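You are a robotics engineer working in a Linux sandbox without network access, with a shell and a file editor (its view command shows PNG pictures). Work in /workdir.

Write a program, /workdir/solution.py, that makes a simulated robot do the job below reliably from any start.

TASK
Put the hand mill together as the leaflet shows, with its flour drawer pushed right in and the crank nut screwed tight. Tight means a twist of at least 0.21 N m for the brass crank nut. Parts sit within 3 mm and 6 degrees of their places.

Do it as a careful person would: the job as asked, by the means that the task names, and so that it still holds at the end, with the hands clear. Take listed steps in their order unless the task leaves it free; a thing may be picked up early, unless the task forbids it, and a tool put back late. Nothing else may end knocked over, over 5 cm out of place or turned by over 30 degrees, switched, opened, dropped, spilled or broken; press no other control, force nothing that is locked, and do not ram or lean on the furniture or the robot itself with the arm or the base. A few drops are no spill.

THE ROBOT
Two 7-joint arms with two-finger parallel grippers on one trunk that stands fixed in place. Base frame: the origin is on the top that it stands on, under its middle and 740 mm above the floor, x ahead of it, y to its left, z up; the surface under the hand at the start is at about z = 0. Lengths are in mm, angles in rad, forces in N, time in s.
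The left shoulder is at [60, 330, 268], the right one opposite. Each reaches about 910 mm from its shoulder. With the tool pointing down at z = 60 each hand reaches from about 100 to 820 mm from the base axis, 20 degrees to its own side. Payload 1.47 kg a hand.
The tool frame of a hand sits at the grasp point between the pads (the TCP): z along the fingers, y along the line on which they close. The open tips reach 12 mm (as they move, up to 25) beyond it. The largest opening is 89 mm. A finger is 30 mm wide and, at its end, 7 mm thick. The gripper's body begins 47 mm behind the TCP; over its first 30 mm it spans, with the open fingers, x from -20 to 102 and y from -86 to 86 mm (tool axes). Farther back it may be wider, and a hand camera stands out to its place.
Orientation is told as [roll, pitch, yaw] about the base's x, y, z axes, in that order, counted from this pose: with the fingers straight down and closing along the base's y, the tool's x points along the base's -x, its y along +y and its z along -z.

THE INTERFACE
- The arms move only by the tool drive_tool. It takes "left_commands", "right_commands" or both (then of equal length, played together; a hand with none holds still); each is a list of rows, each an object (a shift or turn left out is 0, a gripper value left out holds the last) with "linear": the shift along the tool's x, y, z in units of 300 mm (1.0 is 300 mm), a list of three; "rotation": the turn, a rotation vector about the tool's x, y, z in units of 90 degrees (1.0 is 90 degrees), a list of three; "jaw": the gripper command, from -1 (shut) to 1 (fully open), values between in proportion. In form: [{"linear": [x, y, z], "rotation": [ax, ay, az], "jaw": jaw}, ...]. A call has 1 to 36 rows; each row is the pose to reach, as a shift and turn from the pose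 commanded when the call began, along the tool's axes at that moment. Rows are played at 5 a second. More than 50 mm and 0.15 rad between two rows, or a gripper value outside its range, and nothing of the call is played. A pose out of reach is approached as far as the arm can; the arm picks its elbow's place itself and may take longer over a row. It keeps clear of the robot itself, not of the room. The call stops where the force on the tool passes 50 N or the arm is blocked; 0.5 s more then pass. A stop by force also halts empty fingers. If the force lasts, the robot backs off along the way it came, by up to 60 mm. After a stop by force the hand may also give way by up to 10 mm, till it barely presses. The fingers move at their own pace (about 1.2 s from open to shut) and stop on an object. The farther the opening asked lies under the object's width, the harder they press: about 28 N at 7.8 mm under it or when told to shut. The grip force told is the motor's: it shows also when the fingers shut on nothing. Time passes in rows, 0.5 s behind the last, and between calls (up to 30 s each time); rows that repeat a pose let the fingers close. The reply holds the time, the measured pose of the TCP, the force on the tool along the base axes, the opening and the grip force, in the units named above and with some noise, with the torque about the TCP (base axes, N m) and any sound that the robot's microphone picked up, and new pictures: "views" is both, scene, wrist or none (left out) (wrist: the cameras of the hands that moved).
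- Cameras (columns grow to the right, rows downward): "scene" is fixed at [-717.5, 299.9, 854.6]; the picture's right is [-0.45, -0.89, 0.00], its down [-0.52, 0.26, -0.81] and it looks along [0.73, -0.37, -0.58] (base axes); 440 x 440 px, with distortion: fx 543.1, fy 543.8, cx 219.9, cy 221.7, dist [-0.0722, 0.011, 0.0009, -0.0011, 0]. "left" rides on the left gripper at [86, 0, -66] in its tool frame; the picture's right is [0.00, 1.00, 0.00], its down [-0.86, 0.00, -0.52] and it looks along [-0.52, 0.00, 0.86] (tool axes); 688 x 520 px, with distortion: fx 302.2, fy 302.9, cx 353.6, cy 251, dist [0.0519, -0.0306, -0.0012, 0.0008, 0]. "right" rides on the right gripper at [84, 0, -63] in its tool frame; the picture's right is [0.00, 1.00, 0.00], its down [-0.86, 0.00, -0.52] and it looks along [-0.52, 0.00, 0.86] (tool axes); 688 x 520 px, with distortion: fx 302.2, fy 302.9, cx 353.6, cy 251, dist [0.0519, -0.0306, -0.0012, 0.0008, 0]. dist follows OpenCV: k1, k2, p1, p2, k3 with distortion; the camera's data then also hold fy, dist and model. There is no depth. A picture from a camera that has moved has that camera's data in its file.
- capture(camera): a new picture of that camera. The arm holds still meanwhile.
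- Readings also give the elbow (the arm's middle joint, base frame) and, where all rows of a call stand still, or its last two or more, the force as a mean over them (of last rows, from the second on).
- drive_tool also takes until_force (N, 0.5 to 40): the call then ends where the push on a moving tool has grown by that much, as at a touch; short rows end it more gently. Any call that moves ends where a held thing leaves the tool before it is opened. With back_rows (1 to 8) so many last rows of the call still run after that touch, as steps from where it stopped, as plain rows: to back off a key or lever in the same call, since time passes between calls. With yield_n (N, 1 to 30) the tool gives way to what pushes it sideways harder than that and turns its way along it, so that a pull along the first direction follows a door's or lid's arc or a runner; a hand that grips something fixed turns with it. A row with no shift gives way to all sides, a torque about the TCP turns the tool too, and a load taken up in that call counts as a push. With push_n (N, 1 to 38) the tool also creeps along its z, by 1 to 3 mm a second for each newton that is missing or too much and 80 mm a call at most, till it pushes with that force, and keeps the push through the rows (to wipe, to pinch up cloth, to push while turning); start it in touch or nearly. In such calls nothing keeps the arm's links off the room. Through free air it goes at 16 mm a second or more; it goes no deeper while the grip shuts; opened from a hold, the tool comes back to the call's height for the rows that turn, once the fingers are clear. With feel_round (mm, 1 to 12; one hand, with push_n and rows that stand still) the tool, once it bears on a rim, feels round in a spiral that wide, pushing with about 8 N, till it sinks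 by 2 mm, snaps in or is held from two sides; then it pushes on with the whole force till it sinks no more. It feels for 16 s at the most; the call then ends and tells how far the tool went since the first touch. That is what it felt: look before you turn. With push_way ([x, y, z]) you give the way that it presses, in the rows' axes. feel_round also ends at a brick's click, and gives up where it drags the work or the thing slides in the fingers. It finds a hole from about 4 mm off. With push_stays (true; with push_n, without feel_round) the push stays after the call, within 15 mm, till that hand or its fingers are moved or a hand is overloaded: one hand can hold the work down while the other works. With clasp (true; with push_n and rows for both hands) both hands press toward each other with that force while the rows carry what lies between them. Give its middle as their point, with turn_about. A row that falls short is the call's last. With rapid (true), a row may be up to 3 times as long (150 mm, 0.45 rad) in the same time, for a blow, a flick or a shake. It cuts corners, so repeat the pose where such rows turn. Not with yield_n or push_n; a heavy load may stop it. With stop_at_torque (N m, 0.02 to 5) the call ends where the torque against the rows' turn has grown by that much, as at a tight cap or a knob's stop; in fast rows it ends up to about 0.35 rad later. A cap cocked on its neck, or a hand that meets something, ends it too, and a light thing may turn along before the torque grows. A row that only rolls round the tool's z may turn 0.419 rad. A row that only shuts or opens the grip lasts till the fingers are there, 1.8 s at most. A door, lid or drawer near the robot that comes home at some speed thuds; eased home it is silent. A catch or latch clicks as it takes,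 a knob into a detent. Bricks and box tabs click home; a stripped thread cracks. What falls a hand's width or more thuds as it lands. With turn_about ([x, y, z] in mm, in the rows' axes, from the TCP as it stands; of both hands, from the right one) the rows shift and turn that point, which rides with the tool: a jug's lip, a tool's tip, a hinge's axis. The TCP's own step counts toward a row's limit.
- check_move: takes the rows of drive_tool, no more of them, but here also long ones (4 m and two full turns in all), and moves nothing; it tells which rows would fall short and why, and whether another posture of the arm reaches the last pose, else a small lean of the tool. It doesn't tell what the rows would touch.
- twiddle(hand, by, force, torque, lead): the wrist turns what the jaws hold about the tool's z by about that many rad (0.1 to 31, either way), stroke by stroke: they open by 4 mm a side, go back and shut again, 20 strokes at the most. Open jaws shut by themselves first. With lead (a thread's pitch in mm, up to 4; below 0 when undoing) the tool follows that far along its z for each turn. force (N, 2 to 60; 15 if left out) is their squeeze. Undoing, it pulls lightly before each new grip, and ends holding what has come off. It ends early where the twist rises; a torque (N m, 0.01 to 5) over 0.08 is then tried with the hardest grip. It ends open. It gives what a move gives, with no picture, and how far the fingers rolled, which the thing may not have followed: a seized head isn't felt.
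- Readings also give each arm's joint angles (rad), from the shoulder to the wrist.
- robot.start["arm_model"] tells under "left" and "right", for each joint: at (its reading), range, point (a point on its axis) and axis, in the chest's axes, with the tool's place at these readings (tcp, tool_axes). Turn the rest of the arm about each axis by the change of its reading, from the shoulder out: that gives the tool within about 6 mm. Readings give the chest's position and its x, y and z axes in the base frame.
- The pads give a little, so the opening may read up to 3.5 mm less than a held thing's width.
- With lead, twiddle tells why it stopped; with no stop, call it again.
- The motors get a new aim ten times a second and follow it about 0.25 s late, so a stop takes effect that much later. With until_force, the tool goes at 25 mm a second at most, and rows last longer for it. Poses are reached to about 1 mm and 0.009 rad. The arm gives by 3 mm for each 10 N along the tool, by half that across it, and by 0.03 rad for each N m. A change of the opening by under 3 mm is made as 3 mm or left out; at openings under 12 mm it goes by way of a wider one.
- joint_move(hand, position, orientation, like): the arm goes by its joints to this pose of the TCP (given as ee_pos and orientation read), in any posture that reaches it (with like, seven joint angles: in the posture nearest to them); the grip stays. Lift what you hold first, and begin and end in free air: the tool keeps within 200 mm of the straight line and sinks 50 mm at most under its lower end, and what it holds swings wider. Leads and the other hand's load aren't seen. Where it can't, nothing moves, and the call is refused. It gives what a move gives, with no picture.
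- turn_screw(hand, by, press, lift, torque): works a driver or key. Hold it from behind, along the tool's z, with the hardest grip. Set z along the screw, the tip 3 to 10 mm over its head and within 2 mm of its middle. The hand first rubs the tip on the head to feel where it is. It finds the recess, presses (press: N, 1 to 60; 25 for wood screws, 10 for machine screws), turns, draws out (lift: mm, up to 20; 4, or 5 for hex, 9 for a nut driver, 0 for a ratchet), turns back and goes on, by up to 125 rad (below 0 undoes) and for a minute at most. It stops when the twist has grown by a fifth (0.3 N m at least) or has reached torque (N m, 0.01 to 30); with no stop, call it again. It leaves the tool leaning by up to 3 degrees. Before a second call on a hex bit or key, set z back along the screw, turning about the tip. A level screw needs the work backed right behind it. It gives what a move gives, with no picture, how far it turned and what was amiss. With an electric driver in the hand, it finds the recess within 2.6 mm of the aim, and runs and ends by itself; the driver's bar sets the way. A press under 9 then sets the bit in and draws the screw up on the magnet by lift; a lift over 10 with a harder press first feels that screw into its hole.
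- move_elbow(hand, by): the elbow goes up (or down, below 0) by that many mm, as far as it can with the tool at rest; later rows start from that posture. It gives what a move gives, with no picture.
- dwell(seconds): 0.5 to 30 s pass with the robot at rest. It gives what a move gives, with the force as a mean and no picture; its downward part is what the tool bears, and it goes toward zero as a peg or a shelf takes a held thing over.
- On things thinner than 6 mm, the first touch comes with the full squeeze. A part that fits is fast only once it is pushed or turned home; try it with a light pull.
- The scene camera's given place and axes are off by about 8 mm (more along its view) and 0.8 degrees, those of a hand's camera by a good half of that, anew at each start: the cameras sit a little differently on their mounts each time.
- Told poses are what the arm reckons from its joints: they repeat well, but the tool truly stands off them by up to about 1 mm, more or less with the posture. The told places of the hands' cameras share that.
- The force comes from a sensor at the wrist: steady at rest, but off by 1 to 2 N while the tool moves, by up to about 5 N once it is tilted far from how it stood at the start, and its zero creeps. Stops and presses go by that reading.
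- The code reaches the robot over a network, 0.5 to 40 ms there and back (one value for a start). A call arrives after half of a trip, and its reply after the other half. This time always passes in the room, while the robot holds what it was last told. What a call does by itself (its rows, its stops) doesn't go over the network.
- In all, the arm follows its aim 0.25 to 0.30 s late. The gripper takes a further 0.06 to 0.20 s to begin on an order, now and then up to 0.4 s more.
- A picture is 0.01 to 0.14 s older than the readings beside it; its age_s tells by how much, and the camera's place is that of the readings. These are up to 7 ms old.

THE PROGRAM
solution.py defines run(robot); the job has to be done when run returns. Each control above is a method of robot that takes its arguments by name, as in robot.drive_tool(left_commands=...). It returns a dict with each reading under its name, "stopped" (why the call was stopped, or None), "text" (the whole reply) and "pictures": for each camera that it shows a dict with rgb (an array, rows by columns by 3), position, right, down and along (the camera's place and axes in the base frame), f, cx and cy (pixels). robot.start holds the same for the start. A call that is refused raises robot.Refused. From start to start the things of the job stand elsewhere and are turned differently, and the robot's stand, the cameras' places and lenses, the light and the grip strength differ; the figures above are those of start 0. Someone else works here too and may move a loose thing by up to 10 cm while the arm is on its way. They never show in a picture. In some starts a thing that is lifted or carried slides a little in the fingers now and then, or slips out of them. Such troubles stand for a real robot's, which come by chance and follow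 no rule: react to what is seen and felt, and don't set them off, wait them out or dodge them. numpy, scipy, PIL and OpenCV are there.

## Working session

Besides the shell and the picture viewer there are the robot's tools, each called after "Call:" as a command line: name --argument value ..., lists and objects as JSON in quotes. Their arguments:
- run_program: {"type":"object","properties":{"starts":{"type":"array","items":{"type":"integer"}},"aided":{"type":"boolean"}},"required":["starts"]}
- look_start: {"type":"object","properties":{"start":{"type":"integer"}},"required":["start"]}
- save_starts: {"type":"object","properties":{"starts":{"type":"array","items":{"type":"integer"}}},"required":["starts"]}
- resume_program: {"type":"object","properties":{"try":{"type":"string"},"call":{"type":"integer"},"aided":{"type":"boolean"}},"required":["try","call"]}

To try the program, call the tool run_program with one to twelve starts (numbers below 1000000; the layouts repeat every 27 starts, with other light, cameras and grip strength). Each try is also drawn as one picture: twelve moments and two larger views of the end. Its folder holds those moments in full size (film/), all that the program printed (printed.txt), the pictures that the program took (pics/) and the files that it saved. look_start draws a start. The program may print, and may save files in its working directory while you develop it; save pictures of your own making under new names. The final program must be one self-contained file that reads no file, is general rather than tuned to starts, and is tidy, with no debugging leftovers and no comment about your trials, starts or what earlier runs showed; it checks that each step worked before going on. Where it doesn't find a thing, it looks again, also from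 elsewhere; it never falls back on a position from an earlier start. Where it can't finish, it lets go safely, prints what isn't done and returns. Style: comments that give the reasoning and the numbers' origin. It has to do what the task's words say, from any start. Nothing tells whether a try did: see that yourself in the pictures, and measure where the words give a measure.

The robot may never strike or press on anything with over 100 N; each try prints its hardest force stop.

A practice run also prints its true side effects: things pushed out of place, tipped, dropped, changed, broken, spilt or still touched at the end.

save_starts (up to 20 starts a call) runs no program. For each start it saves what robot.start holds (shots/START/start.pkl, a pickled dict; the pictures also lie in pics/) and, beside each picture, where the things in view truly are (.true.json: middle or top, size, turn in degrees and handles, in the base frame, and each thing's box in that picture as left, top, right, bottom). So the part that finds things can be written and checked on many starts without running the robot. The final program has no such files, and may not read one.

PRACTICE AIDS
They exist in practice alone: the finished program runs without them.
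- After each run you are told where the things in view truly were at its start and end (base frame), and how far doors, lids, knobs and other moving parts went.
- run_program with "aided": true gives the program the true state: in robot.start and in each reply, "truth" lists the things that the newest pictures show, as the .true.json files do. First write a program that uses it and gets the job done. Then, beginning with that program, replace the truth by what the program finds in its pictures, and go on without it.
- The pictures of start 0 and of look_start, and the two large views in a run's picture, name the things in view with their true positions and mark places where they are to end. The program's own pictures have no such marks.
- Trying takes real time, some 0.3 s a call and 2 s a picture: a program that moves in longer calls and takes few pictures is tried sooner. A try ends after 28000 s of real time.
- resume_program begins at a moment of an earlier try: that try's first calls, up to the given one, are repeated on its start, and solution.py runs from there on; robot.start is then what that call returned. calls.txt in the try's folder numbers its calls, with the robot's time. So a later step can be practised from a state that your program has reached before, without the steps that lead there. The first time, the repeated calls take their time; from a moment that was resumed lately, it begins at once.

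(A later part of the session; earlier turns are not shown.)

```bash
cd /workdir; cat dev/src/40_move.py dev/src/55_plan.py
```

```text
# ---------------------------------------------------------------------------------------------
# Keeping clear, and moving
# ---------------------------------------------------------------------------------------------
OPEN = 88.8  # the largest opening
TRAVEL_SLACK = 15.0  # kept on top of all margins while an arm goes by its joints
SWEEP = np.array([450, 450, 300, 350, 150, 200, 60.0])  # roughly, mm of arm moved per rad


def outline_points(solids):
    """Points round the foot and the top of solids: enough to tell whether they would touch."""
    points = []
    for pose, (a, b, half_height, radius) in solids:
        if radius:
            angles = np.linspace(0, 2 * np.pi, 10 if radius > 15 else 4, endpoint=False)
            rim = radius * np.c_[np.cos(angles), np.sin(angles)]
        else:
            rim = [(x, y) for x in np.linspace(-a, a, 2 + int(a / 12))
                   for y in np.linspace(-b, b, 2 + int(b / 12)) if abs(x) == a or abs(y) == b]
        points += [carried(pose, np.array([(x, y, z) for x, y in rim]))
                   for z in (-half_height, half_height)]
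    return np.concatenate(points)


class Clearance:
    """Tells the slack of one arm: its least distance from anything, less the margin for it.

    The margins follow the models' accuracy: fingers and things are known to a millimetre or two,
    the links' spheres to about 10 mm, the wall to about 15 mm.
    """

    def __init__(self, arm, opening, load=(), skip=(), load_skip=None, other_q=None):
        """load: solids that the hand holds, in tool axes. skip: things left out. load_skip: things
        that the load is meant to meet; given this, it may meet the table, too. other_q: postures
        of the other arm to keep clear of, instead of its present one."""
        self.arm = arm
        room = arm.room
        hand = hand_spheres(opening)
        points = outline_points(load) if load else np.zeros((0, 3))
        self.hand = np.r_[hand, np.c_[points, np.zeros(len(points))]]
        self.radius = np.r_[LINKS[:, 4], self.hand[:, 3]]
        self.grown = self.radius + np.select([self.radius > 40, self.radius > 10], [10, 3], 0.5)
        is_load = self.radius == 0
        self.on_table = np.where(is_load & (load_skip is not None), -np.inf, self.grown)
        solids, margins, names = list(MAST), [6.0] * len(MAST), ["mast"] * len(MAST)
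        for name, thing in room.things.items():
            if name not in skip and thing.pose is not None and not thing.held:
                solids += placed(thing.pose, thing.solids)
                margins += [thing.margin] * len(thing.solids)
                names += [name] * len(thing.solids)
        self.solids = Solids(solids)
        self.allowance = (self.grown[:, None] + margins).astype(np.float32)
        self.allowance[np.ix_(is_load, np.isin(names, list(load_skip or ())))] = -np.inf
        other = room.other(arm)
        centres, radii = other.spheres(other.q if other_q is None else other_q, hand_spheres(other.opening))
        self.other = centres.reshape(-1, 3)
        self.other_radius = np.resize(radii, len(self.other))
        self.walls = room.walls
        link = np.r_[LINKS[:, 0], np.full(len(self.hand), 6)]
        self.moving = np.arange(len(link)) >= 5  # the first five spheres are the fixed pedestal
        big = (self.radius > 10) | is_load | (np.arange(len(link)) % 4 == 0)
        self.own_pairs = [(np.flatnonzero(big & (link >= 4)), np.flatnonzero(link <= 1)),
                          (np.flatnonzero(big & (link == 6)), np.flatnonzero(np.isin(link, (2, 3))))]

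    def surroundings(self, centres, which):
        """The slack of the chosen spheres toward all but the arm itself."""
        slack = (self.solids.distance(centres) - self.allowance[which]).min(-1)
        slack = np.minimum(slack, centres[..., 2] - self.on_table[which])
        if len(self.walls):
            to_wall = -(centres[..., :2] @ self.walls[:, :2].T + self.walls[:, 2]).max(-1)
            slack = np.minimum(slack, to_wall - self.grown[which] - 15)
        to_other = (cdist(centres.reshape(-1, 3), self.other) - self.other_radius).min(1)
        return np.minimum(slack, to_other.reshape(slack.shape) - self.grown[which] - 8).min(-1)

    def of_hand(self, tools):
        centres = np.array([carried(tool, self.hand[:, :3]) for tool in tools])
        return self.surroundings(centres, slice(len(LINKS), None))

    def of_postures(self, q):
        centres, _ = self.arm.spheres(q, self.hand)
        slack = self.surroundings(centres[:, self.moving], self.moving)
        for far, near in self.own_pairs:
            gaps = np.linalg.norm(centres[:, far, None] - centres[:, None, near], axis=-1)
            gaps -= self.radius[far, None] + self.radius[near] + 6
            slack = np.minimum(slack, gaps.min((1, 2)))
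        return slack

    def best_posture(self, tools):
        """(cost, posture) to begin with for going straight through the poses, or None.

        In straight moves the arm changes its joints as little as it can, so each posture is
        followed by the nearest one at the next pose.
        """
        steps = [tools[0]]
        for goal in tools[1:]:
            steps += between(steps[-1], goal, 35, 0.3)
        if self.of_hand(steps).min() < 0:
            return None
        trail = []
        for tool in steps:
            options = self.arm.postures(tool)
            if not len(options):
                return None
            trail.append(options[cdist(trail[-1], options).argmin(1)] if trail else options)
        trail = np.stack(trail, 1)
        trail = trail[np.abs(np.diff(trail, axis=1)).max((1, 2), initial=0) < 0.45]
        cost = self.arm.strain(trail).max(1, initial=0)
        order = np.argsort(cost)
        for begin in range(0, len(order), 24):
            batch = order[begin:begin + 24:2]
            slack = self.of_postures(trail[batch].reshape(-1, 7)).reshape(len(batch), -1).min(1)
            if slack.max() >= 0:
                total = np.where(slack >= 0, cost[batch] + 4 / (slack + 2).clip(2, 20), np.inf)
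                return total.min(), trail[batch[total.argmin()], 0]
        return None

    def path(self, start, goal):
        """Postures between which the arm can go by its joints, or None.

        Shortest path over a set of way points; a leg is tested only once a path wants it.
        """
        ends = np.array([start, goal])
        end_slack = self.of_postures(ends)

        def spare(q):
            # The slack asked for tapers toward the ends, which may lie close to things.
            near = cdist(q * SWEEP, ends * SWEEP)
            asked = np.minimum((end_slack - 0.5 + 0.05 * near).min(1), TRAVEL_SLACK)
            return self.of_postures(q) - asked

        def leg_cost(a, b):
            q = np.linspace(a, b, 3 + int(np.abs((b - a) * SWEEP).sum() / 25))
            if spare(q[2::5]).min() < 0 or spare(q).min() < 0:
                return np.inf
            # A load is best carried upright.
            tilt = np.arccos(-self.arm.frames(q)[1][:, 6, 2, 2].clip(-1, 1)).max()
            return 2500 * max(0.0, tilt - 0.25) if (self.radius == 0).any() else 0.0

        if leg_cost(start, goal) == 0:
            return [start, goal]
        nodes = self.arm.way_points(start, goal)
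        nodes = np.r_[ends, nodes[spare(nodes) > 0]]
        length = cdist(nodes * SWEEP, nodes * SWEEP)
        cost, tested = length + length ** 2 / 3000 + 60, set()
        for _ in range(500):
            total, before = dijkstra(cost, indices=0, return_predecessors=True)
            if not np.isfinite(total[1]):
                break
            route = [1]
            while route[0]:
                route.insert(0, before[route[0]])
            legs = [leg for leg in zip(route, route[1:]) if leg not in tested]
            if not legs:
                return list(nodes[route])
            for a, b in legs:
                tested |= {(a, b), (b, a)}
                cost[a, b] = cost[b, a] = cost[a, b] + leg_cost(nodes[a], nodes[b])
        return None


def between(start, goal, step, turn):
    """Evenly spaced poses on the straight way from start to goal, without start."""
    six = six_of(inverse(start) @ goal)
    count = int(max(np.linalg.norm(six[:3]) / step, np.linalg.norm(six[3:]) / turn)) + 1
    return [start @ small_move(six * k / count) for k in range(1, count + 1)]


class Arm(Build):
    """One arm with its hand: readings and moves."""

    def __init__(self, name, robot, room):
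        super().__init__(name, robot.start)
        self.robot, self.room = robot, room
        self.random = np.random.default_rng(1)
        self.load = None  # the thing in the hand
        self.read(robot.start)
        self.aim = self.tool  # the commanded pose, from which rows count
        self.home = self.q  # where it waits while the other arm works
        self.mount = np.zeros(6)
        self.camera = inverse(self.tool) @ told_pose(robot.start["pictures"][name])

    def read(self, reply):
        turn = Rotation.from_euler("xyz", reply[self.name + "_orientation"]).as_matrix()
        self.tool = pose_of(reply[self.name + "_ee_pos"], turn) @ DOWN
        self.q = np.array(reply[self.name + "_joint angles"]) * self.signs
        self.opening = reply[self.name + "_grip_width"]
        self.force = np.array(reply[self.name + "_contact_force"])
        self.moment = np.array(reply[self.name + "_moment"])

    def call(self, control, aim, **arguments):
        """Runs a control that is meant to leave the commanded pose at aim."""
        reply = getattr(self.robot, control)(**arguments)
        self.room.last_arm = self
        for arm in self.room.arms:
            arm.read(reply)
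        # Readings scatter by up to 1.5 mm about the commanded pose, so the aim is the better guess
        # of it, unless the call ended elsewhere. A touch puts the tool off it, too.
        off = six_of(inverse(aim) @ self.tool)
        went_there = np.linalg.norm(off[:3]) < 2 and np.linalg.norm(off[3:]) < 0.02
        if reply["stopped"] or "push_n" in arguments:
            self.aim = self.tool
        else:
            self.aim = aim if went_there or "until_force" in arguments else self.tool
        if reply["stopped"] and "held thing left" in reply["stopped"]:
            raise Slipped("the part slipped out of the fingers")
        return reply

    def play(self, poses, opening=None, **options):
        rows = []
        for pose in poses:
            six = six_of(inverse(self.aim) @ pose)
            rows.append({"linear": (six[:3] / 300).tolist(),
                         "rotation": (six[3:] / (np.pi / 2)).tolist()})
            if opening is not None:
                rows[-1]["jaw"] = float(np.clip(2 * opening / OPEN - 1, -1, 1))
        return self.call("drive_tool", poses[-1], **{self.name + "_commands": rows}, **options)

    def straight(self, goal, step=25, **options):
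        """Goes straight to a pose at step mm a row. Tells whether it got there unstopped."""
        poses = between(self.aim, goal, step, 0.12)
        for begin in range(0, len(poses), 36):
            if self.play(poses[begin:begin + 36], **options)["stopped"]:
                return False
        return True

    def go(self, goal, step=25):
        """A straight move through free air."""
        if not self.straight(goal, step) or apart(self.tool, goal) > 12:
            raise Trouble(f"the {self.name} hand was held up on its way")

    def grip(self, opening):
        aim = self.aim
        self.play([aim], opening)
        self.aim = aim

    def view_of(self, picture):
        # A picture comes without readings, but with the place of its camera.
        tool = told_pose(picture) @ inverse(self.camera)
        return View(picture, tool, self.mount, self.room.robot_spheres())

    def look(self):
        return self.view_of(self.robot.capture(camera=self.name)["pictures"][self.name])

    def clearance(self):
        """For the arm as it is now."""
        load = placed(self.load.in_hand, self.load.solids) if self.load else ()
        return Clearance(self, self.opening, load)

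    def way_points(self, start, goal):
        """Postures to travel by: above both ends, and scattered over the arm's reach."""
        found = []
        for end in (start, goal):
            for height in (30, 70, 120, 180, 250):
                options = self.postures(raised(self.tool_at(end), height))
                found += list(options[np.argsort(cdist([end], options)[0])[:1]])
        while len(found) < 170:
            place = self.random.uniform([-150, -650, -100], [650, 650, 170]) + self.shoulder
            options = self.postures(upright(*place, self.random.uniform(0, 7)) @ DOWN)
            if len(options):
                # Mostly easy postures, but some like those at the ends, should these be odd.
                like = (start, goal, None, None)[len(found) % 4]
                cost = (self.strain(options * [1, 1, 1, 1, 1, 1, 0]) if like is None
                        else cdist([like[:6]], options[:, :6])[0])
                q = options[cost.argmin()]
                share = np.linalg.norm((q - [start, goal])[:, :6] * SWEEP[:6], axis=1) + 1
                q[6] = (start[6] * share[1] + goal[6] * share[0]) / share.sum()
                q[6] = np.clip(q[6] + self.random.normal(0, 0.4), -2.8, 2.8)
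                found.append(q)
        # Postures round the direct way, for where the arm has to change its build on the way.
        nearby = np.linspace(start, goal, 60) + self.random.normal(0, 0.3, (60, 7))
        return np.r_[found, nearby[self.room_to_limits(nearby).min(1) > 0.1]]

    def try_travel(self, goal):
        """Goes to a posture by the joints, round all that is known to be in the way."""
        for _ in range(2):
            route = self.clearance().path(self.q, goal)
            if route and all(self.leg(a, b) for a, b in zip(route, route[1:])):
                return True
        return False

    def travel(self, goal):
        if not (self.try_travel(goal) or self.try_travel(goal)):
            raise Trouble(f"the {self.name} arm found no free way")

    def leg(self, start, goal):
        """joint_move takes another posture where the tool would stray 200 mm from the straight
        line or sink by 50 mm, so a leg is halved till it keeps well within that."""
        q = np.linspace(start, goal, 9)
        places = self.frames(q)[0][:, 6]
        stray = np.linalg.norm(places - np.linspace(places[0], places[-1], 9), axis=1).max()
        sink = places[[0, -1], 2].min() - places[:, 2].min()
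        if stray > 80 or sink > 20 or np.abs(goal - start)[:6].max() > 1.2:
            return self.leg(start, q[4]) and self.leg(q[4], goal)
        tool = self.tool_at(goal)
        angles = Rotation.from_matrix((tool @ DOWN)[:3, :3]).as_euler("xyz")
        try:
            reply = self.call("joint_move", tool, hand=self.name, position=tool[:3, 3].tolist(),
                              orientation=angles.tolist(), like=(goal * self.signs).tolist())
        except self.robot.Refused:
            return False
        if reply["stopped"]:
            raise Trouble(f"the {self.name} arm met something on its way")
        return np.abs(self.q - goal).max() < 0.3


# ---------------------------------------------------------------------------------------------
# Choosing the hand and the grasp
# ---------------------------------------------------------------------------------------------
TURNS = 16  # how many ways round a round part the hand may take it
EASY = 3.5  # a plan that costs less keeps both postures well off the joints' ends
FINGER_HALF_WIDTH = 15.0


class Grip:
    """A way to hold a part."""

    def __init__(self, width, opening, tips, lean, at=(0, 0), turns=range(TURNS)):
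        """width: what the fingers close on; opening: theirs as they come; tips: their height over
        the part's foot; lean: the most that the hand may lean; turns: in 16ths of a circle."""
        self.width, self.opening, self.tips = width, opening, tips
        self.lean, self.at, self.turns = lean, at, turns
        self.release = min(opening, width + 9)

    def tool(self, turn, lean):
        """The tool's pose in the part's axes. Leaning keeps the tips' lower corner at its height."""
        tips = upright(*self.at, self.tips + FINGER_HALF_WIDTH * abs(np.sin(lean)), 2 * np.pi * turn / TURNS)
        return tips @ DOWN @ pose_of(turn=rot_y(lean)) @ upright(z=-finger_reach(self.width))

    def leaves_clear(self, thing, lean, turn):
        """Whether the hand keeps off all of the part but what the fingers are meant to hold."""
        spheres, solids = hand_spheres(self.width), Solids(thing.solids)
        straight, leaning = (solids.distance(carried(self.tool(turn, each), spheres[:, :3])) - spheres[:, 3:]
                             for each in (0, lean))
        finger = spheres[:, 3] < 15
        beside = straight[finger].min(0) > 2.5
        return leaning[~finger].min() > 4 and leaning[finger][:, beside].min(initial=9) > 2.5


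Plan = namedtuple("Plan", "cost arm grip grasp posture")


def equal_turns(count):
    return [upright(yaw=2 * np.pi * k / count) for k in range(count)]


def pick_way(thing, grasp):
    """The tool's poses from where it looks at a part down to where it holds it."""
    tool = thing.pose @ grasp
    return [raised(tool, max(110 - tool[2, 3], 60)), tool]


def joint_distance(a, b):
    return np.linalg.norm((a - b) * SWEEP) / 600


class Planner:
    def __init__(self, room):
        self.room = room

    def clearance(self, arm, opening, **options):
        """For an arm that works while the other one waits."""
        return Clearance(arm, opening, other_q=self.room.other(arm).home, **options)

    def to_place(self, arm, thing, grip, grasp, way):
        """(cost, posture) for taking a held part along a way, or None."""
        clearance = self.clearance(arm, grip.release, load=placed(inverse(grasp), thing.solids),
                                   skip=[thing.name], load_skip=["base", "crank"])
        return clearance.best_posture([pose @ grasp for pose in way])

    def carry(self, thing, grips, way, seats, suits=None):
        """The arm and grasp that suit both a part's place and the way it is to go, or None.

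        seats: how many turns of the part are equally good there. suits: a further test of the
        arm and its posture there. The hand leans only as far as it has to.
        """
        best = None
        for leans in ((0.0,), (0.2, -0.2), (0.4, -0.4), (0.6, -0.6)):
            for arm in self.room.arms:
                for grip in grips:
                    for lean in leans:
                        plans = self.with_grip(arm, thing, grip, lean, way, seats, suits)
                        best = min(plans + [best] * bool(best), default=None, key=lambda plan: plan.cost)
            if best and best.cost < EASY:
                break
        return best

    def with_grip(self, arm, thing, grip, lean, way, seats, suits):
        if abs(lean) > grip.lean:
            return []
        clearance = self.clearance(arm, grip.opening, skip=[thing.name])
        plans, places = [], {}
        for turn in grip.turns:
            grasp = grip.tool(turn, lean)
            pick = grip.leaves_clear(thing, lean, turn) and clearance.best_posture(pick_way(thing, grasp))
            for seat, turned in enumerate(equal_turns(seats) if pick else []):
                key = (turn + seat * TURNS // seats) % TURNS if thing.symmetry != 1 else (turn, seat)
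                if key not in places:
                    place = self.to_place(arm, thing, grip, grasp, [pose @ turned for pose in way])
                    places[key] = place if place and (not suits or suits(arm, place[1])) else None
                if places[key]:
                    cost = pick[0] + places[key][0] + joint_distance(pick[1], places[key][1]) * 0.5
                    plans.append(Plan(cost + 1.5 * abs(lean), arm, grip, grasp, pick[1]))
        return plans

    def free_spots(self, thing, keep_off=()):
        """Poses at which a part could stand, with room for the fingers round it: first those that
        are near it and lie well for both arms. keep_off: points to stay 170 mm away from."""
        places = grid_points(np.arange(140, 660, 30.0), np.arange(-560, 561, 30.0), 0).reshape(-1, 3)
        radius = np.linalg.norm(outline_points(thing.solids)[:, :2], axis=1).max()
        solids = MAST + [solid for other in self.room.standing([thing]) for solid in placed(other.pose, other.solids)]
        gap = Solids(solids).distance(places + [0, 0, 8]).min(1) - radius
        edges = self.room.table_edges
        free = (gap > 22) & ((places[:, :2] @ edges[:, :2].T + edges[:, 2]).max(1) < -radius - 30)
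        for point in keep_off:
            free &= np.linalg.norm(places[:, :2] - point[:2], axis=1) > 170
        reach = np.array([np.linalg.norm(places[:, :2] - arm.shoulder[:2], axis=1) for arm in self.room.arms])
        free &= reach.min(0) > 200
        cost = (np.maximum(np.abs(reach - 420) - 130, 0).sum(0) + 2 * np.maximum(50 - gap, 0)
                + 0.3 * np.linalg.norm(places - self.room.place_of(thing), axis=1))
        spots = []
        for place in places[free][np.argsort(cost[free])]:
            if all(np.linalg.norm(place - spot) > 70 for spot in spots):
                spots.append(place)
        yaws = np.arange(4) * np.pi / 2 + 0.4 if thing.symmetry == 1 else [0.0]
        return [upright(*spot, yaw) for spot in spots[:8] for yaw in yaws]

    def crank_stop(self, helper, axis, other_q):
        """(cost, posture, way, bearing) for a hand to lay its shut fingers into the path of the crank's
        knob, or None. It comes from the side, under the other hand, which turns above the nut."""
        clearance = Clearance(helper, 0, skip=["crank", "nut"], other_q=other_q)
        x, y = helper.shoulder[:2] - axis[:2, 3]
        best = None
        for bearing in np.arctan2(y, x) + np.radians([0, 30, -30, 60, -60, 90, -90]):
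            for dip in (0.0, 0.3):
                for roll in (np.pi, np.pi / 2, -np.pi / 2, 0):
                    # The knob passes from 59 to 81 mm out and up to 46 mm over the crank's foot,
                    # the counterweight up to 13 mm.
                    tips = axis @ upright(yaw=bearing) @ pose_of((56, 0, 33), rot_y(-np.pi / 2 - dip) @ rot_z(roll))
                    way = [tips @ upright(z=-finger_reach(0) - back) for back in (60, 0)]
                    plan = clearance.best_posture(way)
                    if plan and (best is None or plan[0] < best[0]):
                        best = (*plan, way, bearing)
            if best and best[0] < EASY / 2:
                break
        return best
```

```bash
cd /workdir; cat dev/src/50_room.py; cat dev/t_f.py; cat dev/hook_log.py dev/hook_aid.py dev/hook_survey.py
```

```text
# ---------------------------------------------------------------------------------------------
# The room: what is where
# ---------------------------------------------------------------------------------------------
LOOKOUT_HEIGHT = 335.0  # the open fingers then pass 58 mm over the tallest thing, the leaflet
LOOKOUT_TURNS = np.radians([-135, -45, 45, 135])  # of the last joint: four pictures all round
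FOUND = 0.5  # of a thing that is there, 0.7 to 1 of the marks agree


def moves(x=0, y=0, z=0, yaw=0, step=1.5, turn=0.03):
    """All moves up to so far either way, on a grid."""
    axes = [each * np.arange(-int(limit / each), int(limit / each) + 1)
            for limit, each in zip((x, y, z, yaw), (step, step, step, turn))]
    return np.array([upright(*move) for move in product(*axes)])


def searches_for(thing, reach):
    """For a standing thing that may be reach mm off."""
    if thing.name == "leaflet":
        return [moves(y=reach, yaw=0.13, step=2, turn=0.01), moves(x=150, step=2)]
    if thing.name.endswith("stone"):
        # Its outline does not tell how its square is turned.
        return [moves(reach, reach, step=reach / 8), moves(yaw=0.8)]
    return [moves(reach, reach, yaw=0.07 * bool(thing.symmetry), step=reach / 8, turn=0.07)]


class Room:
    def __init__(self, robot):
        self.robot = robot
        self.things = mill_things()
        self.arms = [Arm(name, robot, self) for name in ("right", "left")]
        pictures = robot.start["pictures"]
        self.overview = [arm.view_of(pictures[arm.name]) for arm in self.arms]
        self.scene = View(pictures["scene"], None, np.zeros(6), self.robot_spheres())
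        self.been = np.zeros((0, 2))
        self.update_walls()

    def other(self, arm):
        return self.arms[arm is self.arms[0]]

    def robot_spheres(self):
        mast = np.array(beads(0, (0, 0, 25), (0, 0, 85), 60, 2) + beads(0, (-5, 0, 110), (-170, 0, 750), 30, 22))
        parts = [arm.spheres(arm.q, hand_spheres(arm.opening)) for arm in self.arms]
        parts.append((mast[:, 1:4], mast[:, 4]))
        return tuple(np.concatenate(arrays) for arrays in zip(*parts))

    def update_walls(self):
        """The wall stands behind the table, so it lies outside the convex hull of all the table
        that was seen and of the places where the arms were. A line is (nx, ny, d)."""
        self.table = seen_table(self.overview + [self.scene])
        self.table_edges = ConvexHull(self.table).equations
        self.been = np.r_[self.been, self.robot_spheres()[0][:, :2]]
        lines = ConvexHull(np.r_[self.table, self.been]).equations
        self.walls = lines[lines[:, 0] > 0.3]

    def standing(self, without=()):
        return [thing for thing in self.things.values()
                if thing.pose is not None and not thing.held and thing not in without]

    def place_of(self, thing):
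        holder = next((arm for arm in self.arms if arm.load is thing), None)
        return (holder.tool @ thing.in_hand if holder else thing.pose)[:3, 3]

    def sighting(self, view, thing):
        others = [solid for other in self.standing([thing]) for solid in placed(other.pose, other.solids)]
        for arm in self.arms:
            if arm.load and arm.load is not thing:
                others += placed(arm.tool @ arm.load.in_hand, arm.load.solids)
        return Sighting(view, thing, others)

    def sightings(self, views, thing):
        """The thing in the four nearest pictures that show enough of it."""
        views = sorted(views, key=lambda view: np.linalg.norm(view.pose[:3, 3] - self.place_of(thing)))
        sightings = (self.sighting(view, thing) for view in views)
        return list(islice((each for each in sightings if len(each.edges) >= 8), 4))

    def measure(self, views, thing, play=STANDING, searches=(), least=FOUND):
        """Fits a thing to pictures. searches: lists of moves in its own axes; from each in turn the
        best is taken before a fit. Tells the share of the thing's marks that agree; if too few do,
        it tells 0 and the thing stays where it was taken to be."""
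        before = thing.pose, thing.in_hand
        for moves in searches:
            sightings = self.sightings(views, thing)
            thing.move(moves[sum(each.strength(each.pose @ moves) for each in sightings).argmax() if sightings else 0])
            fit(sightings, {thing: play}, (3,))
        share = fit(self.sightings(views, thing), {thing: play}, (3, 2))
        print("measure", thing.name, "held" * thing.held, round(share, 2), six_of(thing.in_hand @ inverse(before[1]) if thing.held else inverse(before[0]) @ thing.pose))
        if share < least:
            thing.pose, thing.in_hand = before
        return share * (share >= least)

    def is_free(self, places):
        """Whether places lie on the table and beside all that is known to stand there."""
        feet = [drum(60, 0, 100, *arm.shoulder[:2]) for arm in self.arms]
        solids = MAST + feet + [solid for thing in self.standing() for solid in placed(thing.pose, thing.solids)]
        on_table = (places[..., :2] @ self.table_edges[:, :2].T + self.table_edges[:, 2]).max(-1) < 20
        return on_table & (Solids([each for each in solids if each[0][2, 3] - each[1][2] < 10]).distance(places + [0, 0, 1]).min(-1) > 4)

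    def chart(self, views, cell):
        return Chart(views, self.table.min(0), self.table.max(0), cell)

    def guesses(self, thing, chart):
        """The squares in the stones are too small to tell by colour."""
        steps = 1 if thing.name.endswith("stone") or not thing.symmetry else 48 // thing.symmetry
        thing.pose = None
        found = chart.guesses(thing, rot_z(np.arange(steps) * np.pi / 24), self.is_free, 10 if thing.name == "leaflet" else 4)
        return [(score, upright(*pose[:2, 3], 0, yaw_of(pose))) for score, pose in found if score > 0.15]

    def locate(self, thing, chart):
        """Tries the guesses from a thing's colours against its edges, and keeps the best."""
        options = [(0, None)]
        for score, thing.pose in self.guesses(thing, chart):
            share = self.measure(chart.views, thing, STANDING, searches_for(thing, 3 * chart.cell), 0.4)
            options.append((score * share, thing.pose, score, share))
        self.options = options
        thing.pose = max(options, key=first)[1]

    def go_to_lookout(self, arm, wanted):
        """Takes the hand as near to a place high over the table as it can turn all round there."""
        clearance = arm.clearance()
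        places = grid_points(np.arange(60, 700, 40.0), np.arange(-600, 601, 40.0), LOOKOUT_HEIGHT)
        places = places.reshape(-1, 3)
        for place in places[np.argsort(np.linalg.norm(places[:, :2] - wanted, axis=1))[:150]]:
            x, y, _ = place - arm.shoulder
            options = arm.postures(upright(*place, np.arctan2(y, x) + np.pi) @ DOWN)
            if len(options) and arm.strain(options).min() < 1:
                turning = np.tile(options[arm.strain(options).argmin()], (13, 1))
                turning[:, 6] = np.linspace(LOOKOUT_TURNS[0], LOOKOUT_TURNS[-1], 13)
                if clearance.of_postures(turning).min() > TRAVEL_SLACK:
                    arm.travel(turning[0 if arm.q[6] < 0 else -1])
                    return
        raise Trouble(f"the {arm.name} hand has no room to look round")

    def look_round(self, arm):
        views = []
        for turn in LOOKOUT_TURNS[::1 if arm.q[6] < 0 else -1]:
            if views:
                arm.travel(np.r_[arm.q[:6], turn])
            views.append(arm.look())
        return views

    def survey(self):
        # Till the things are found, anything up to the leaflet's height may stand anywhere.
        unknown = Thing("unknown", [(PAPER, block(210, 1200, -900, 900, 0, 265))], [circle(1, 0)])
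        unknown.pose = np.eye(4)
        self.things["unknown"] = unknown
        for arm in sorted(self.arms, key=lambda arm: arm.mirror * arm.tool[1, 3] * -1):
            self.go_to_lookout(arm, (320, -230 * arm.mirror))
        rounds = {arm: self.look_round(arm) for arm in self.arms}
        for views in rounds.values():
            calibrate_by_fingers(views)
            self.overview += views
        self.update_walls()
        self.find_things(self.overview)
        del self.things["unknown"]
        self.calibrate(rounds.values())
        for arm in self.arms:
            self.choose_home(arm)

    def calibrate(self, rounds):
        """Fits both hands' cameras and all things to the pictures together."""
        things = [thing for thing in self.standing() if thing.name not in ("shaft", "leaflet")]
        fingers = [finger_sighting(views) for views in rounds]
        play = {thing: STANDING for thing in things} | {each.thing: RIGID for each in fingers}
        for reaches in ((10, 7), (5, 4), (3, 2)):
            sightings = [self.sighting(view, thing) for view in self.overview for thing in things]
            fit(sightings + fingers, play, reaches, calibrate=True)
        for thing in things:
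            thing.pose = upright(*thing.pose[:2, 3], 0, yaw_of(thing.pose))

    def choose_home(self, arm):
        """The arm waits drawn in, high up and turned away from the middle of the table."""
        clearance = arm.clearance()
        for bearing in np.radians([90, 110, 70, 130, 50, 150, 30]) * -arm.mirror:
            place = arm.shoulder + rot_z(bearing) @ [290, 0, LOOKOUT_HEIGHT - arm.shoulder[2]]
            options = arm.postures(upright(*place, bearing + np.pi) @ DOWN)
            arm.home = options[arm.strain(options).argmin()]
            if clearance.of_postures(arm.home[None])[0] > TRAVEL_SLACK:
                return
        arm.home = arm.q

    def make_way_for(self, arm):
        other = self.other(arm)
        if np.abs(other.q - other.home).max() > 0.3:
            other.travel(other.home)


def finger_sighting(views):
    """The fingers are the one thing that stays dark in all pictures of a hand's camera."""
    view = copy.copy(views[0])
    view.smooth = np.max([each.smooth for each in views], axis=0)
    view.sight = np.full_like(view.sight, 1e4)
    return Sighting(view, open_fingers())


def calibrate_by_fingers(views):
    """A camera that sits 10 mm off sees the fingers 30 px off, so the fit begins at many places."""
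    mount, results = views[0].mount, []
    for shift in product((0, -7, 7), (0, -7, 7), (0, -10, 10, -20, 20)):
        mount[:] = *shift, 0, 0, 0
        fingers = finger_sighting(views)
        share = fit([fingers], {fingers.thing: RIGID}, (25, 12, 6, 3), calibrate=True)
        results.append((share, mount.copy()))
        if share > 0.95:
            break
    mount[:] = max(results, key=first)[1]
    for view in views:
        view.draw_robot()
from ddata import *
_print=print
def print(*a,**k):
    if str(a[0])!='measure': _print(*a,**k)
import common; common.print=print
class R(Room):
    def __init__(s): s.arms=[]
def err(th,p,q):
    d=inverse(q)@p; c=np.array([0,0,th.height/2]); e=np.linalg.norm(carried(p,c)-carried(q,c)); y=wrap(yaw_of(d),2*np.pi/th.symmetry) if th.symmetry else 0
    return e,np.degrees(y)
if __name__=='__main__':
  for r in sys.argv[1:] or RUNS[:17]:
    rounds,TP=survey(r); vs=sum(rounds.values(),[]); room=R(); T=room.things=mill_things(); t=time.time()
    room.table=tab=seen_table(vs); room.table_edges=ConvexHull(tab).equations; lo,hi=tab.min(0),tab.max(0); room.overview=vs
    ch=room.chart(vs,5)
    for n in ('base','casing','drawer','cover','runner stone','bed stone','crank','nut'):
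        T[n].pose=max(room.guesses(T[n],ch),key=first,default=(0,None))[1]
    room.calibrate(rounds.values())
    for th in T.values(): th.pose=None
    ch={c:Chart(vs,lo,hi,c) for c in (4,12)}; out=[]
    for n in ('leaflet','base','casing','hopper','holder','cover','drawer','runner stone','bed stone','crank','nut'):
        th=T[n]; room.locate(th,ch[12 if n=='leaflet' else 4]); g=room.options[1:]
        if n not in TP: out.append(n[:4]+'?'+str(max(o[3] for o in g))[:4]); continue
        E=[err(th,o[1],TP[n]) for o in g]; ok=[e<(20 if n=='leaflet' else 8) and abs(y)<8 for e,y in E]
        best=max([o for o,k in zip(g,ok) if k],key=first,default=(0,0,0,0)); bad=max([o for o,k in zip(g,ok) if not k],key=first,default=(0,0,0,0))
        out.append(f'{n[:4]} {best[2]*100:.0f}x{best[3]*100:.0f}'+(f'/{bad[2]*100:.0f}x{bad[3]*100:.0f}' if bad[0] else '')+('' if best[0]>bad[0] else '!!'+(str(np.round(err(th,th.pose,TP[n]))) if th.pose is not None else '')))
    print(r,*out,round(time.time()-t),'s',flush=True)


# ======================= dev hooks (not in the final program) =======================
import pickle as _pickle, sys as _sys, time as _time, traceback as _tb
np.set_printoptions(suppress=True, precision=2, linewidth=160)
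LOG = []
TRUTH = {}
class _Robot:
    def __init__(self, robot):
        self._r = robot; self.start = robot.start; self.Refused = robot.Refused; self.n = 0; self.pics = 0
        self._note(robot.start)
    def _note(self, reply):
        for t in reply.get("truth") or []: TRUTH[t["name"]] = t
    def __getattr__(self, name):
        def f(**k):
            self.n += 1
            try:
                r = getattr(self._r, name)(**k)
            except self.Refused as e:
                print(f"  [{self.n}] {name} REFUSED {e}"); raise
            self._note(r)
            self.last = r
            return r
        return f
TRACE = open("trace.txt", "w")
_call = Arm.call
def _call2(self, control, aim, **k):
    try:
        return _call(self, control, aim, **k)
    finally:
        r = self.robot.last
        opts = {a: b for a, b in k.items() if not a.endswith("commands") and a not in ("hand", "position", "orientation", "like")}
        rows = k.get(self.name + "_commands", [])
        off = six_of(inverse(aim) @ self.tool)
        known = ("text", "truth", "pictures", "arm_model", "t", "stopped")
        extra = {a: b for a, b in r.items() if not a.startswith(("left_", "right_", "chest", "stopped ", "left joints", "right joints")) and a not in known}
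        stop = (r.get("stopped") or "").replace("the force on the tool changed by as much as was asked; the commanded pose now lies on the row's line, as far along as the tool got", "touch")
        fr = _sys._getframe(1); chain = []
        while fr and len(chain) < 4 and fr.f_code.co_name != "run":
            chain.append(fr.f_code.co_name); fr = fr.f_back
        print(self.robot.n, f"t={r.get('t')}", self.name[0], "<".join(chain), len(rows), opts or "", "aim", aim[:3, 3].round(1), "off", off[:3].round(1), (off[3:] * 1000).round(), "F", self.force, "M", self.moment, "w", self.opening, stop, extra or "", file=TRACE, flush=True)
        if "push_n" in k or control == "twiddle": print("   TEXT", " | ".join(l for l in r["text"].splitlines() if not l.startswith(("left_", "right_", "chest", "truth")))[:900], file=TRACE, flush=True)
Arm.call = _call2
_print = print
def print(*a, **k):
    if "file" in k or not QUIET or a[0] in ("cpu", "TROUBLE"): _print(*a, **k)
    if "file" not in k: _print("#", *a, file=TRACE, flush=True)
QUIET = True
_look = Arm.look
def _look2(self):
    r = self.robot.capture(camera=self.name); pic = r["pictures"][self.name]
    self.robot.pics += 1
    fr = _sys._getframe(1)
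    LOG.append(dict(call=self.robot.n, arm=self.name, where=fr.f_code.co_name, line=fr.f_lineno, pic={k: v for k, v in pic.items() if k != "rgb"}, png=cv2.imencode(".png", np.asarray(pic["rgb"], np.uint8))[1] if SAVE_PICS else None,
                    truth=r.get("truth"), all_truth=dict(TRUTH), q={a.name: a.q for a in self.room.arms}, opening={a.name: a.opening for a in self.room.arms}, tool=self.tool, camera=self.camera,
                    mount=self.mount.copy(), poses={n: t.pose for n, t in self.room.things.items()}, load=self.load and (self.load.name, self.load.in_hand)))
    return self.view_of(pic)
Arm.look = _look2
SAVE_PICS = False
_run = run
def run(robot):
    t = _time.process_time()
    rb = _Robot(robot)
    try:
        _run(rb)
    except Exception:
        _tb.print_exc(file=TRACE); _print(_tb.format_exc().splitlines()[-1])
    finally:
        _pickle.dump(LOG, open("log.pkl", "wb"))
        print("cpu", round(_time.process_time() - t), "calls", rb.n, "pics", rb.pics)
TRUE_NAMES={'hand mill base':('base',(0,20,-49)),'flour drawer':('drawer',(0,-20,-20)),'grey bed stone':('bed stone',(0,0,-12)),'beige runner stone':('runner stone',(0,0,-20)),
 'stone casing':('casing',(0,0,-33)),'mill cover':('cover',(0,0,-13.5)),'blue hopper':('hopper',(0,0,-30)),'drive shaft':('shaft',(0,0,-72)),'mill crank':('crank',(-4.5,0,-23)),
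 'brass crank nut':('nut',(0,0,-8.5)),'mill leaflet':('leaflet',(0,0,-132.5)),'shaft holder':('holder',(0,0,-20))}
def true_poses(truth):
    out={}
    for t in truth:
        if t['name'] in TRUE_NAMES:
            n,o=TRUE_NAMES[t['name']]
            p=upright(*t['centre'],np.radians(t['yaw']))@upright(*o)
            if abs(p[2,3])<1.1: p[2,3]=0
            out[n]=p
    return out
def _find(self, views):
    for t in TRUTH.values():
        if t['tilt'] > 8: print('TILTED', t); raise RuntimeError('tilted')
    for n, p in true_poses(list(TRUTH.values())).items():
        if n in self.things and (self.things[n].pose is None or apart(p, self.things[n].pose) > 6): self.things[n].pose = p
    if self.things['holder'].pose is None: self.things['holder'].pose = raised(self.things['shaft'].pose, -8)
    print("missing:", [n for n, t in self.things.items() if t.pose is None])
Room.find_things = _find
def _survey_only(self):
    self.room.survey()
    print("cpu", [(a.name, a.mount.round(3).tolist()) for a in self.room.arms][:0])
Job.run = _survey_only
```

```bash
cd /workdir; cat dev/src/60_job.py | head -270
```

```text
# ---------------------------------------------------------------------------------------------
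# The job
# ---------------------------------------------------------------------------------------------
TOUCH = 5.0  # N: well over the sensor's error in motion, well under the 14 N at which parts slide
CREEP = 1.2  # mm a row; a stop then comes 1.5 mm late, which is 5 N more
SEATED = 3.0  # a part that catches on a rim stays 7 mm high at least
PITCH = 1.25  # of the nut's thread
NUT_DOWN = 239.5  # the height of its foot on the crank's hub
# Between the pads a part may slide and nod, but hardly move across them or turn otherwise.
IN_FINGERS = [2.5, 0.3, 5.0, 0.004, 0.06, 0.015]
SIDES, ENDS = (4, 12), (0, 8)  # turns that close the fingers along a part's x, and along its y


class Step:
    """A part that is lowered onto the mill's axis."""

    def __init__(self, name, grips, host, seat, entry, seats=TURNS, square=-np.inf):
        """host: the part that centres it. seat: its foot's height when home; entry: the height at
        which it may first touch. seats: how many turns of it fit. square: how deep a square goes
        into its socket."""
        self.name, self.grips, self.host = name, grips, host
        self.seat, self.entry, self.seats, self.square = seat, entry, seats, square

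    def way(self, host):
        """The part's poses in the base's axes, from where it hovers to where it is let go."""
        return [host @ upright(z=z) for z in (max(self.entry + 18, self.seat + 45), self.seat)]


class DrawerStep(Step):
    HOME = upright(0, -70.2, 15)

    def way(self, host):
        """It is set on the apron, 3 mm short of the slot, and taken in as far as the fingers allow."""
        return [upright(0, -143, 65), upright(0, -143, self.seat), upright(0, -120, self.seat)]


STEPS = [
    DrawerStep("drawer", [Grip(56, 70, 8, 0.4, (0, y), SIDES) for y in (19, 29)], "base", 15, 15, 1),
    Step("bed stone", [Grip(58, 74, 10, 0.4)], "base", 62, 98, 4, 22),
    Step("runner stone", [Grip(58, 74, 3, 0.6)], "base", 86, 98),
    Step("casing", [Grip(84, OPEN, 32, 0.4)], "base", 62, 126),
    Step("cover", [Grip(54, 70, 16, 0.2)], "casing", 121, 128),
    Step("hopper", [Grip(22.4, 32, 38, 0.4)], "cover", 134, 148),
    Step("shaft", [Grip(14.2, 34, 100, 0.6)], "runner stone", 110, 194, 4, 16),
    Step("crank", [Grip(25, 40, 1.5, 0.2, turns=ENDS)], "shaft", 228, 254, 4, 11),
    Step("nut", [Grip(29.5, 44, 3, 0.0)], "shaft", 247, 254)]

# Further grips, good enough for moving a part on the table.
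SPARE_GRIPS = {
    "drawer": [Grip(4, 26, 10, 0.4, (x, 36), SIDES) for x in (26, -26)] + [Grip(4, 26, 10, 0.4, (0, 68), ENDS)],
    "cover": [Grip(84, OPEN, 2, 0.6)],
    "nut": [Grip(29.5, 44, 2, 0.6)]}


class Job:
    def __init__(self, robot):
        self.room = Room(robot)
        self.planner = Planner(self.room)
        self.things = self.room.things
        self.mill = self.things["base"]  # it takes in each part that is home
        self.shaft = self.things["shaft"]
        self.fitted = {"base": np.eye(4)}  # the poses of those parts' tops, in the base's axes

    # --- Planning ----------------------------------------------------------------------------

    def host_of(self, step):
        """Where the mill's axis lies for a part, and how its square is turned, in the base's axes."""
        top = self.fitted[step.host]
        return upright(*top[:2, 3], 0, yaw_of(top))

    def way_in(self, step):
        return [self.mill.pose @ pose for pose in step.way(self.host_of(step))]

    def plan(self, step):
        suits = self.can_screw if step.name == "nut" else None
        return self.planner.carry(self.things[step.name], step.grips, self.way_in(step), step.seats, suits)

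    def plan_move(self, step, spot):
        thing = self.things[step.name]
        grips = step.grips + SPARE_GRIPS.get(step.name, [])
        return self.planner.carry(thing, grips, way_down(spot), 1 if thing.symmetry == 1 else TURNS)

    def plan_if(self, step, poses):
        """The plan there would be if things stood at these poses, or (None) nowhere."""
        before = {thing: thing.pose for thing in poses}
        for thing, pose in poses.items():
            thing.pose = pose
        plan = self.plan(step)
        for thing, pose in before.items():
            thing.pose = pose
        return plan

    def prepare(self, step):
        """Where the step has no easy plan: (part's step, plan, spot) for moving one part on the
        table so that it gets one, or None. That part is a neighbour in the way, or the step's own."""
        thing = self.things[step.name]
        now = self.plan(step)
        limit = now.cost - 1.5 if now else np.inf
        ends = [thing.pose[:3, 3], self.way_in(step)[1][:3, 3]]
        near = [each for each in STEPS[STEPS.index(step) + 1:] if each.name != "shaft"
                and cdist([self.things[each.name].pose[:3, 3]], ends).min() < 170]
        gone = {self.things[each.name]: None for each in near}

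        def helps(poses):
            plan = self.plan_if(step, poses)
            return plan and plan.cost < limit

        if near and helps(gone):
            # Those that may stay are put back one by one; one of the rest is moved.
            for each in near:
                other = self.things[each.name]
                if helps({key: None for key in gone if key is not other}):
                    del gone[other]
                    continue
                for spot in self.planner.free_spots(other, ends):
                    plan = self.plan_move(each, spot)
                    if plan:
                        return each, plan, spot
        for spot in self.planner.free_spots(thing, ends[1:] * (step.name == "drawer")) * (step.name != "shaft"):
            plan = helps({thing: spot}) and self.plan_move(step, spot)
            if plan:
                return step, plan, spot
        return None

    def turning(self, posture):
        """The postures of an arm whose hand turns all round."""
        postures = np.tile(posture, (13, 1))
        postures[:, 6] = np.linspace(-3, 3, 13)
        return postures

    def can_screw(self, arm, posture):
        tool = raised(arm.tool_at(posture), -50)
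        options = arm.postures(tool)
        low = options[cdist([posture], options).argmin()]
        clearance = self.planner.clearance(arm, 40, skip=["nut", "crank"])
        return clearance.of_postures(self.turning(low)).min() > 0

    # --- Taking and putting down -------------------------------------------------------------

    def measure_held(self, arm, view):
        """Parts slide in the fingers, so the pose in the hand is measured before it matters."""
        thing = arm.load
        pads = inverse(thing.in_hand) @ upright(z=finger_reach(self.grip.width) - 6)
        # The shaft shows only its top, which tells nothing about a nod.
        play = play_of(IN_FINGERS if thing.name != "shaft" else [0.5, 0.3, 5, 0.003, 0.003, 0.003], pads)
        return self.room.measure(view, thing, play, [upright(z=-slide) for slide in np.arange(-5, 20, 0.5)])

    def measure_mill(self, view):
        if not self.room.measure(view, self.mill):
            raise Lost("the mill is no longer where it was", self.mill)

    def pick(self, thing, plan):
        arm, grip = plan.arm, plan.grip
        self.grip = grip
        self.room.make_way_for(arm)
        arm.grip(grip.opening)
        arm.travel(plan.posture)
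        view = arm.look()
        before = thing.pose
        # The shaft is a poor mark for the camera, but it stands square in its holder.
        mark = self.things["holder"] if thing.name == "shaft" else thing
        if not self.room.measure(view, mark):
            raise Lost(f"the {mark.name} is no longer where it was", mark)
        thing.pose = upright(*mark.pose[:2, 3], before[2, 3], yaw_of(mark.pose if thing.symmetry else before))
        above, tool = pick_way(thing, plan.grasp)
        arm.go(above)
        if not arm.straight(tool, 4, until_force=TOUCH):
            raise Lost(f"the fingers met something on their way down to the {thing.name}", mark)
        arm.grip(0)
        if abs(arm.opening - grip.width) > 3.5:
            arm.grip(grip.opening)
            raise Lost(f"the fingers did not close on the {thing.name}", mark)
        # Closing centres the part between the pads.
        off = (inverse(arm.tool) @ tool)[:3, 3] * [1, 0, 1]
        thing.in_hand, arm.load = pose_of(off) @ inverse(plan.grasp), thing
        arm.go(above, 8)
        self.measure_held(arm, arm.look())

    def bring(self, arm, way, seats):
        """Takes the held part to the beginning of a way; tells how it is turned for that."""
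        thing, options = arm.load, []
        for turned in equal_turns(seats):
            plan = self.planner.to_place(arm, thing, self.grip, inverse(thing.in_hand), [pose @ turned for pose in way])
            if plan:
                options.append((plan[0] + 0.5 * joint_distance(arm.q, plan[1]), plan[1], turned))
        for _, posture, turned in sorted(options, key=lambda option: option[0]):
            if (thing.name != "nut" or self.can_screw(arm, posture)) and arm.try_travel(posture):
                return turned
        raise Trouble(f"there is no free way for the {thing.name}")

    def let_go(self, arm, rise):
        thing = arm.load
        thing.pose = arm.tool @ thing.in_hand
        thing.in_hand = arm.load = None
        arm.grip(self.grip.release)
        arm.go(raised(arm.aim, rise), 12)

    def put_down(self, arm, spot):
        thing = arm.load
        turned = self.bring(arm, way_down(spot), 1 if thing.symmetry == 1 else TURNS)
        self.measure_held(arm, arm.look())
        tool = spot @ turned @ inverse(thing.in_hand)
        arm.go(raised(tool, 12), 10)
        arm.straight(raised(tool, -6), CREEP, until_force=TOUCH)
        self.let_go(arm, 60)
        thing.pose = upright(*thing.pose[:2, 3], 0, yaw_of(thing.pose))

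    # --- Fitting -----------------------------------------------------------------------------

    def take_in(self, thing):
        self.fitted[thing.name] = inverse(self.mill.pose) @ thing.pose @ upright(z=thing.height)
        self.mill.take_in(self.things.pop(thing.name))

    def measure_stud(self, view):
        """The shaft stands loose in its bush, so its threaded top is measured for itself."""
        shaft = self.shaft
        shaft.pose = self.mill.pose @ self.fitted["shaft"] @ upright(z=-shaft.height)
        shifts = np.arange(-4, 4.1, 1.0)
        if not self.room.measure(view, shaft, play_of([3, 3, 0.3, 1e-4, 1e-4, 1e-4]),
                                 [upright(x, y) for x in shifts for y in shifts]):
            return False
        self.fitted["shaft"] = inverse(self.mill.pose) @ shaft.pose @ upright(z=shaft.height)
        return True

    def take_aim(self, arm, step, turned):
        """Measures the part and its place in one picture; gives the tool's way from there."""
        above = arm.aim
        for aside in (25, -25, 35) if step.name == "crank" else (0, 20, -20):
            # The crank's own bar hides the shaft from a camera straight over it.
            if aside:
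                arm.go(above @ upright(y=aside))
            view = arm.look()
            self.measure_held(arm, view)
            self.measure_mill(view)
            if step.host != "shaft" or self.measure_stud(view):
                break
        return [pose @ turned @ inverse(arm.load.in_hand) for pose in self.way_in(step)]

    def lower(self, arm, step):
        """Lowers the part till it touches; tells by how much it then stays over its seat."""
        def short():
            return (arm.tool @ arm.load.in_hand)[2, 3] - self.mill.pose[2, 3] - step.seat

        arm.straight(raised(arm.aim, -short() - 4), CREEP, until_force=TOUCH)
        before = short()
        self.measure_held(arm, arm.look())
        print(step.name, "short", round(before, 1), round(short(), 1), arm.force)
        return short()

    def coax(self, arm, step, short):
        """Helps on a part that has stopped short of its seat."""
        push = {"push_way": (arm.aim[:3, :3].T @ [0, 0, -1]).tolist()}
        if short > step.entry - step.seat - 2:
            # It stands on the rim.
            arm.play([arm.aim] * 4, push_n=9, feel_round=4, **push)
        elif abs(short - step.square) < 3:
            # Its square is turned off the socket.
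            axis = upright(*(arm.aim @ arm.load.in_hand)[:3, 3])
            angles = 0.12 * np.sin(np.linspace(0, 2 * np.pi, 17)[1:])
            arm.play([axis @ upright(yaw=angle) @ inverse(axis) @ arm.aim for angle in angles], push_n=5, **push)
        else:
            # It rubs on one side of a close fit.
            arm.play([arm.aim] * 10, push_n=8, yield_n=2, **push)

    def lower_home(self, arm, step):
        """Brings the held part to its seat; where it catches, lifts it and takes aim anew."""
        turned = self.bring(arm, self.way_in(step), step.seats)
        for attempt in range(4):
```

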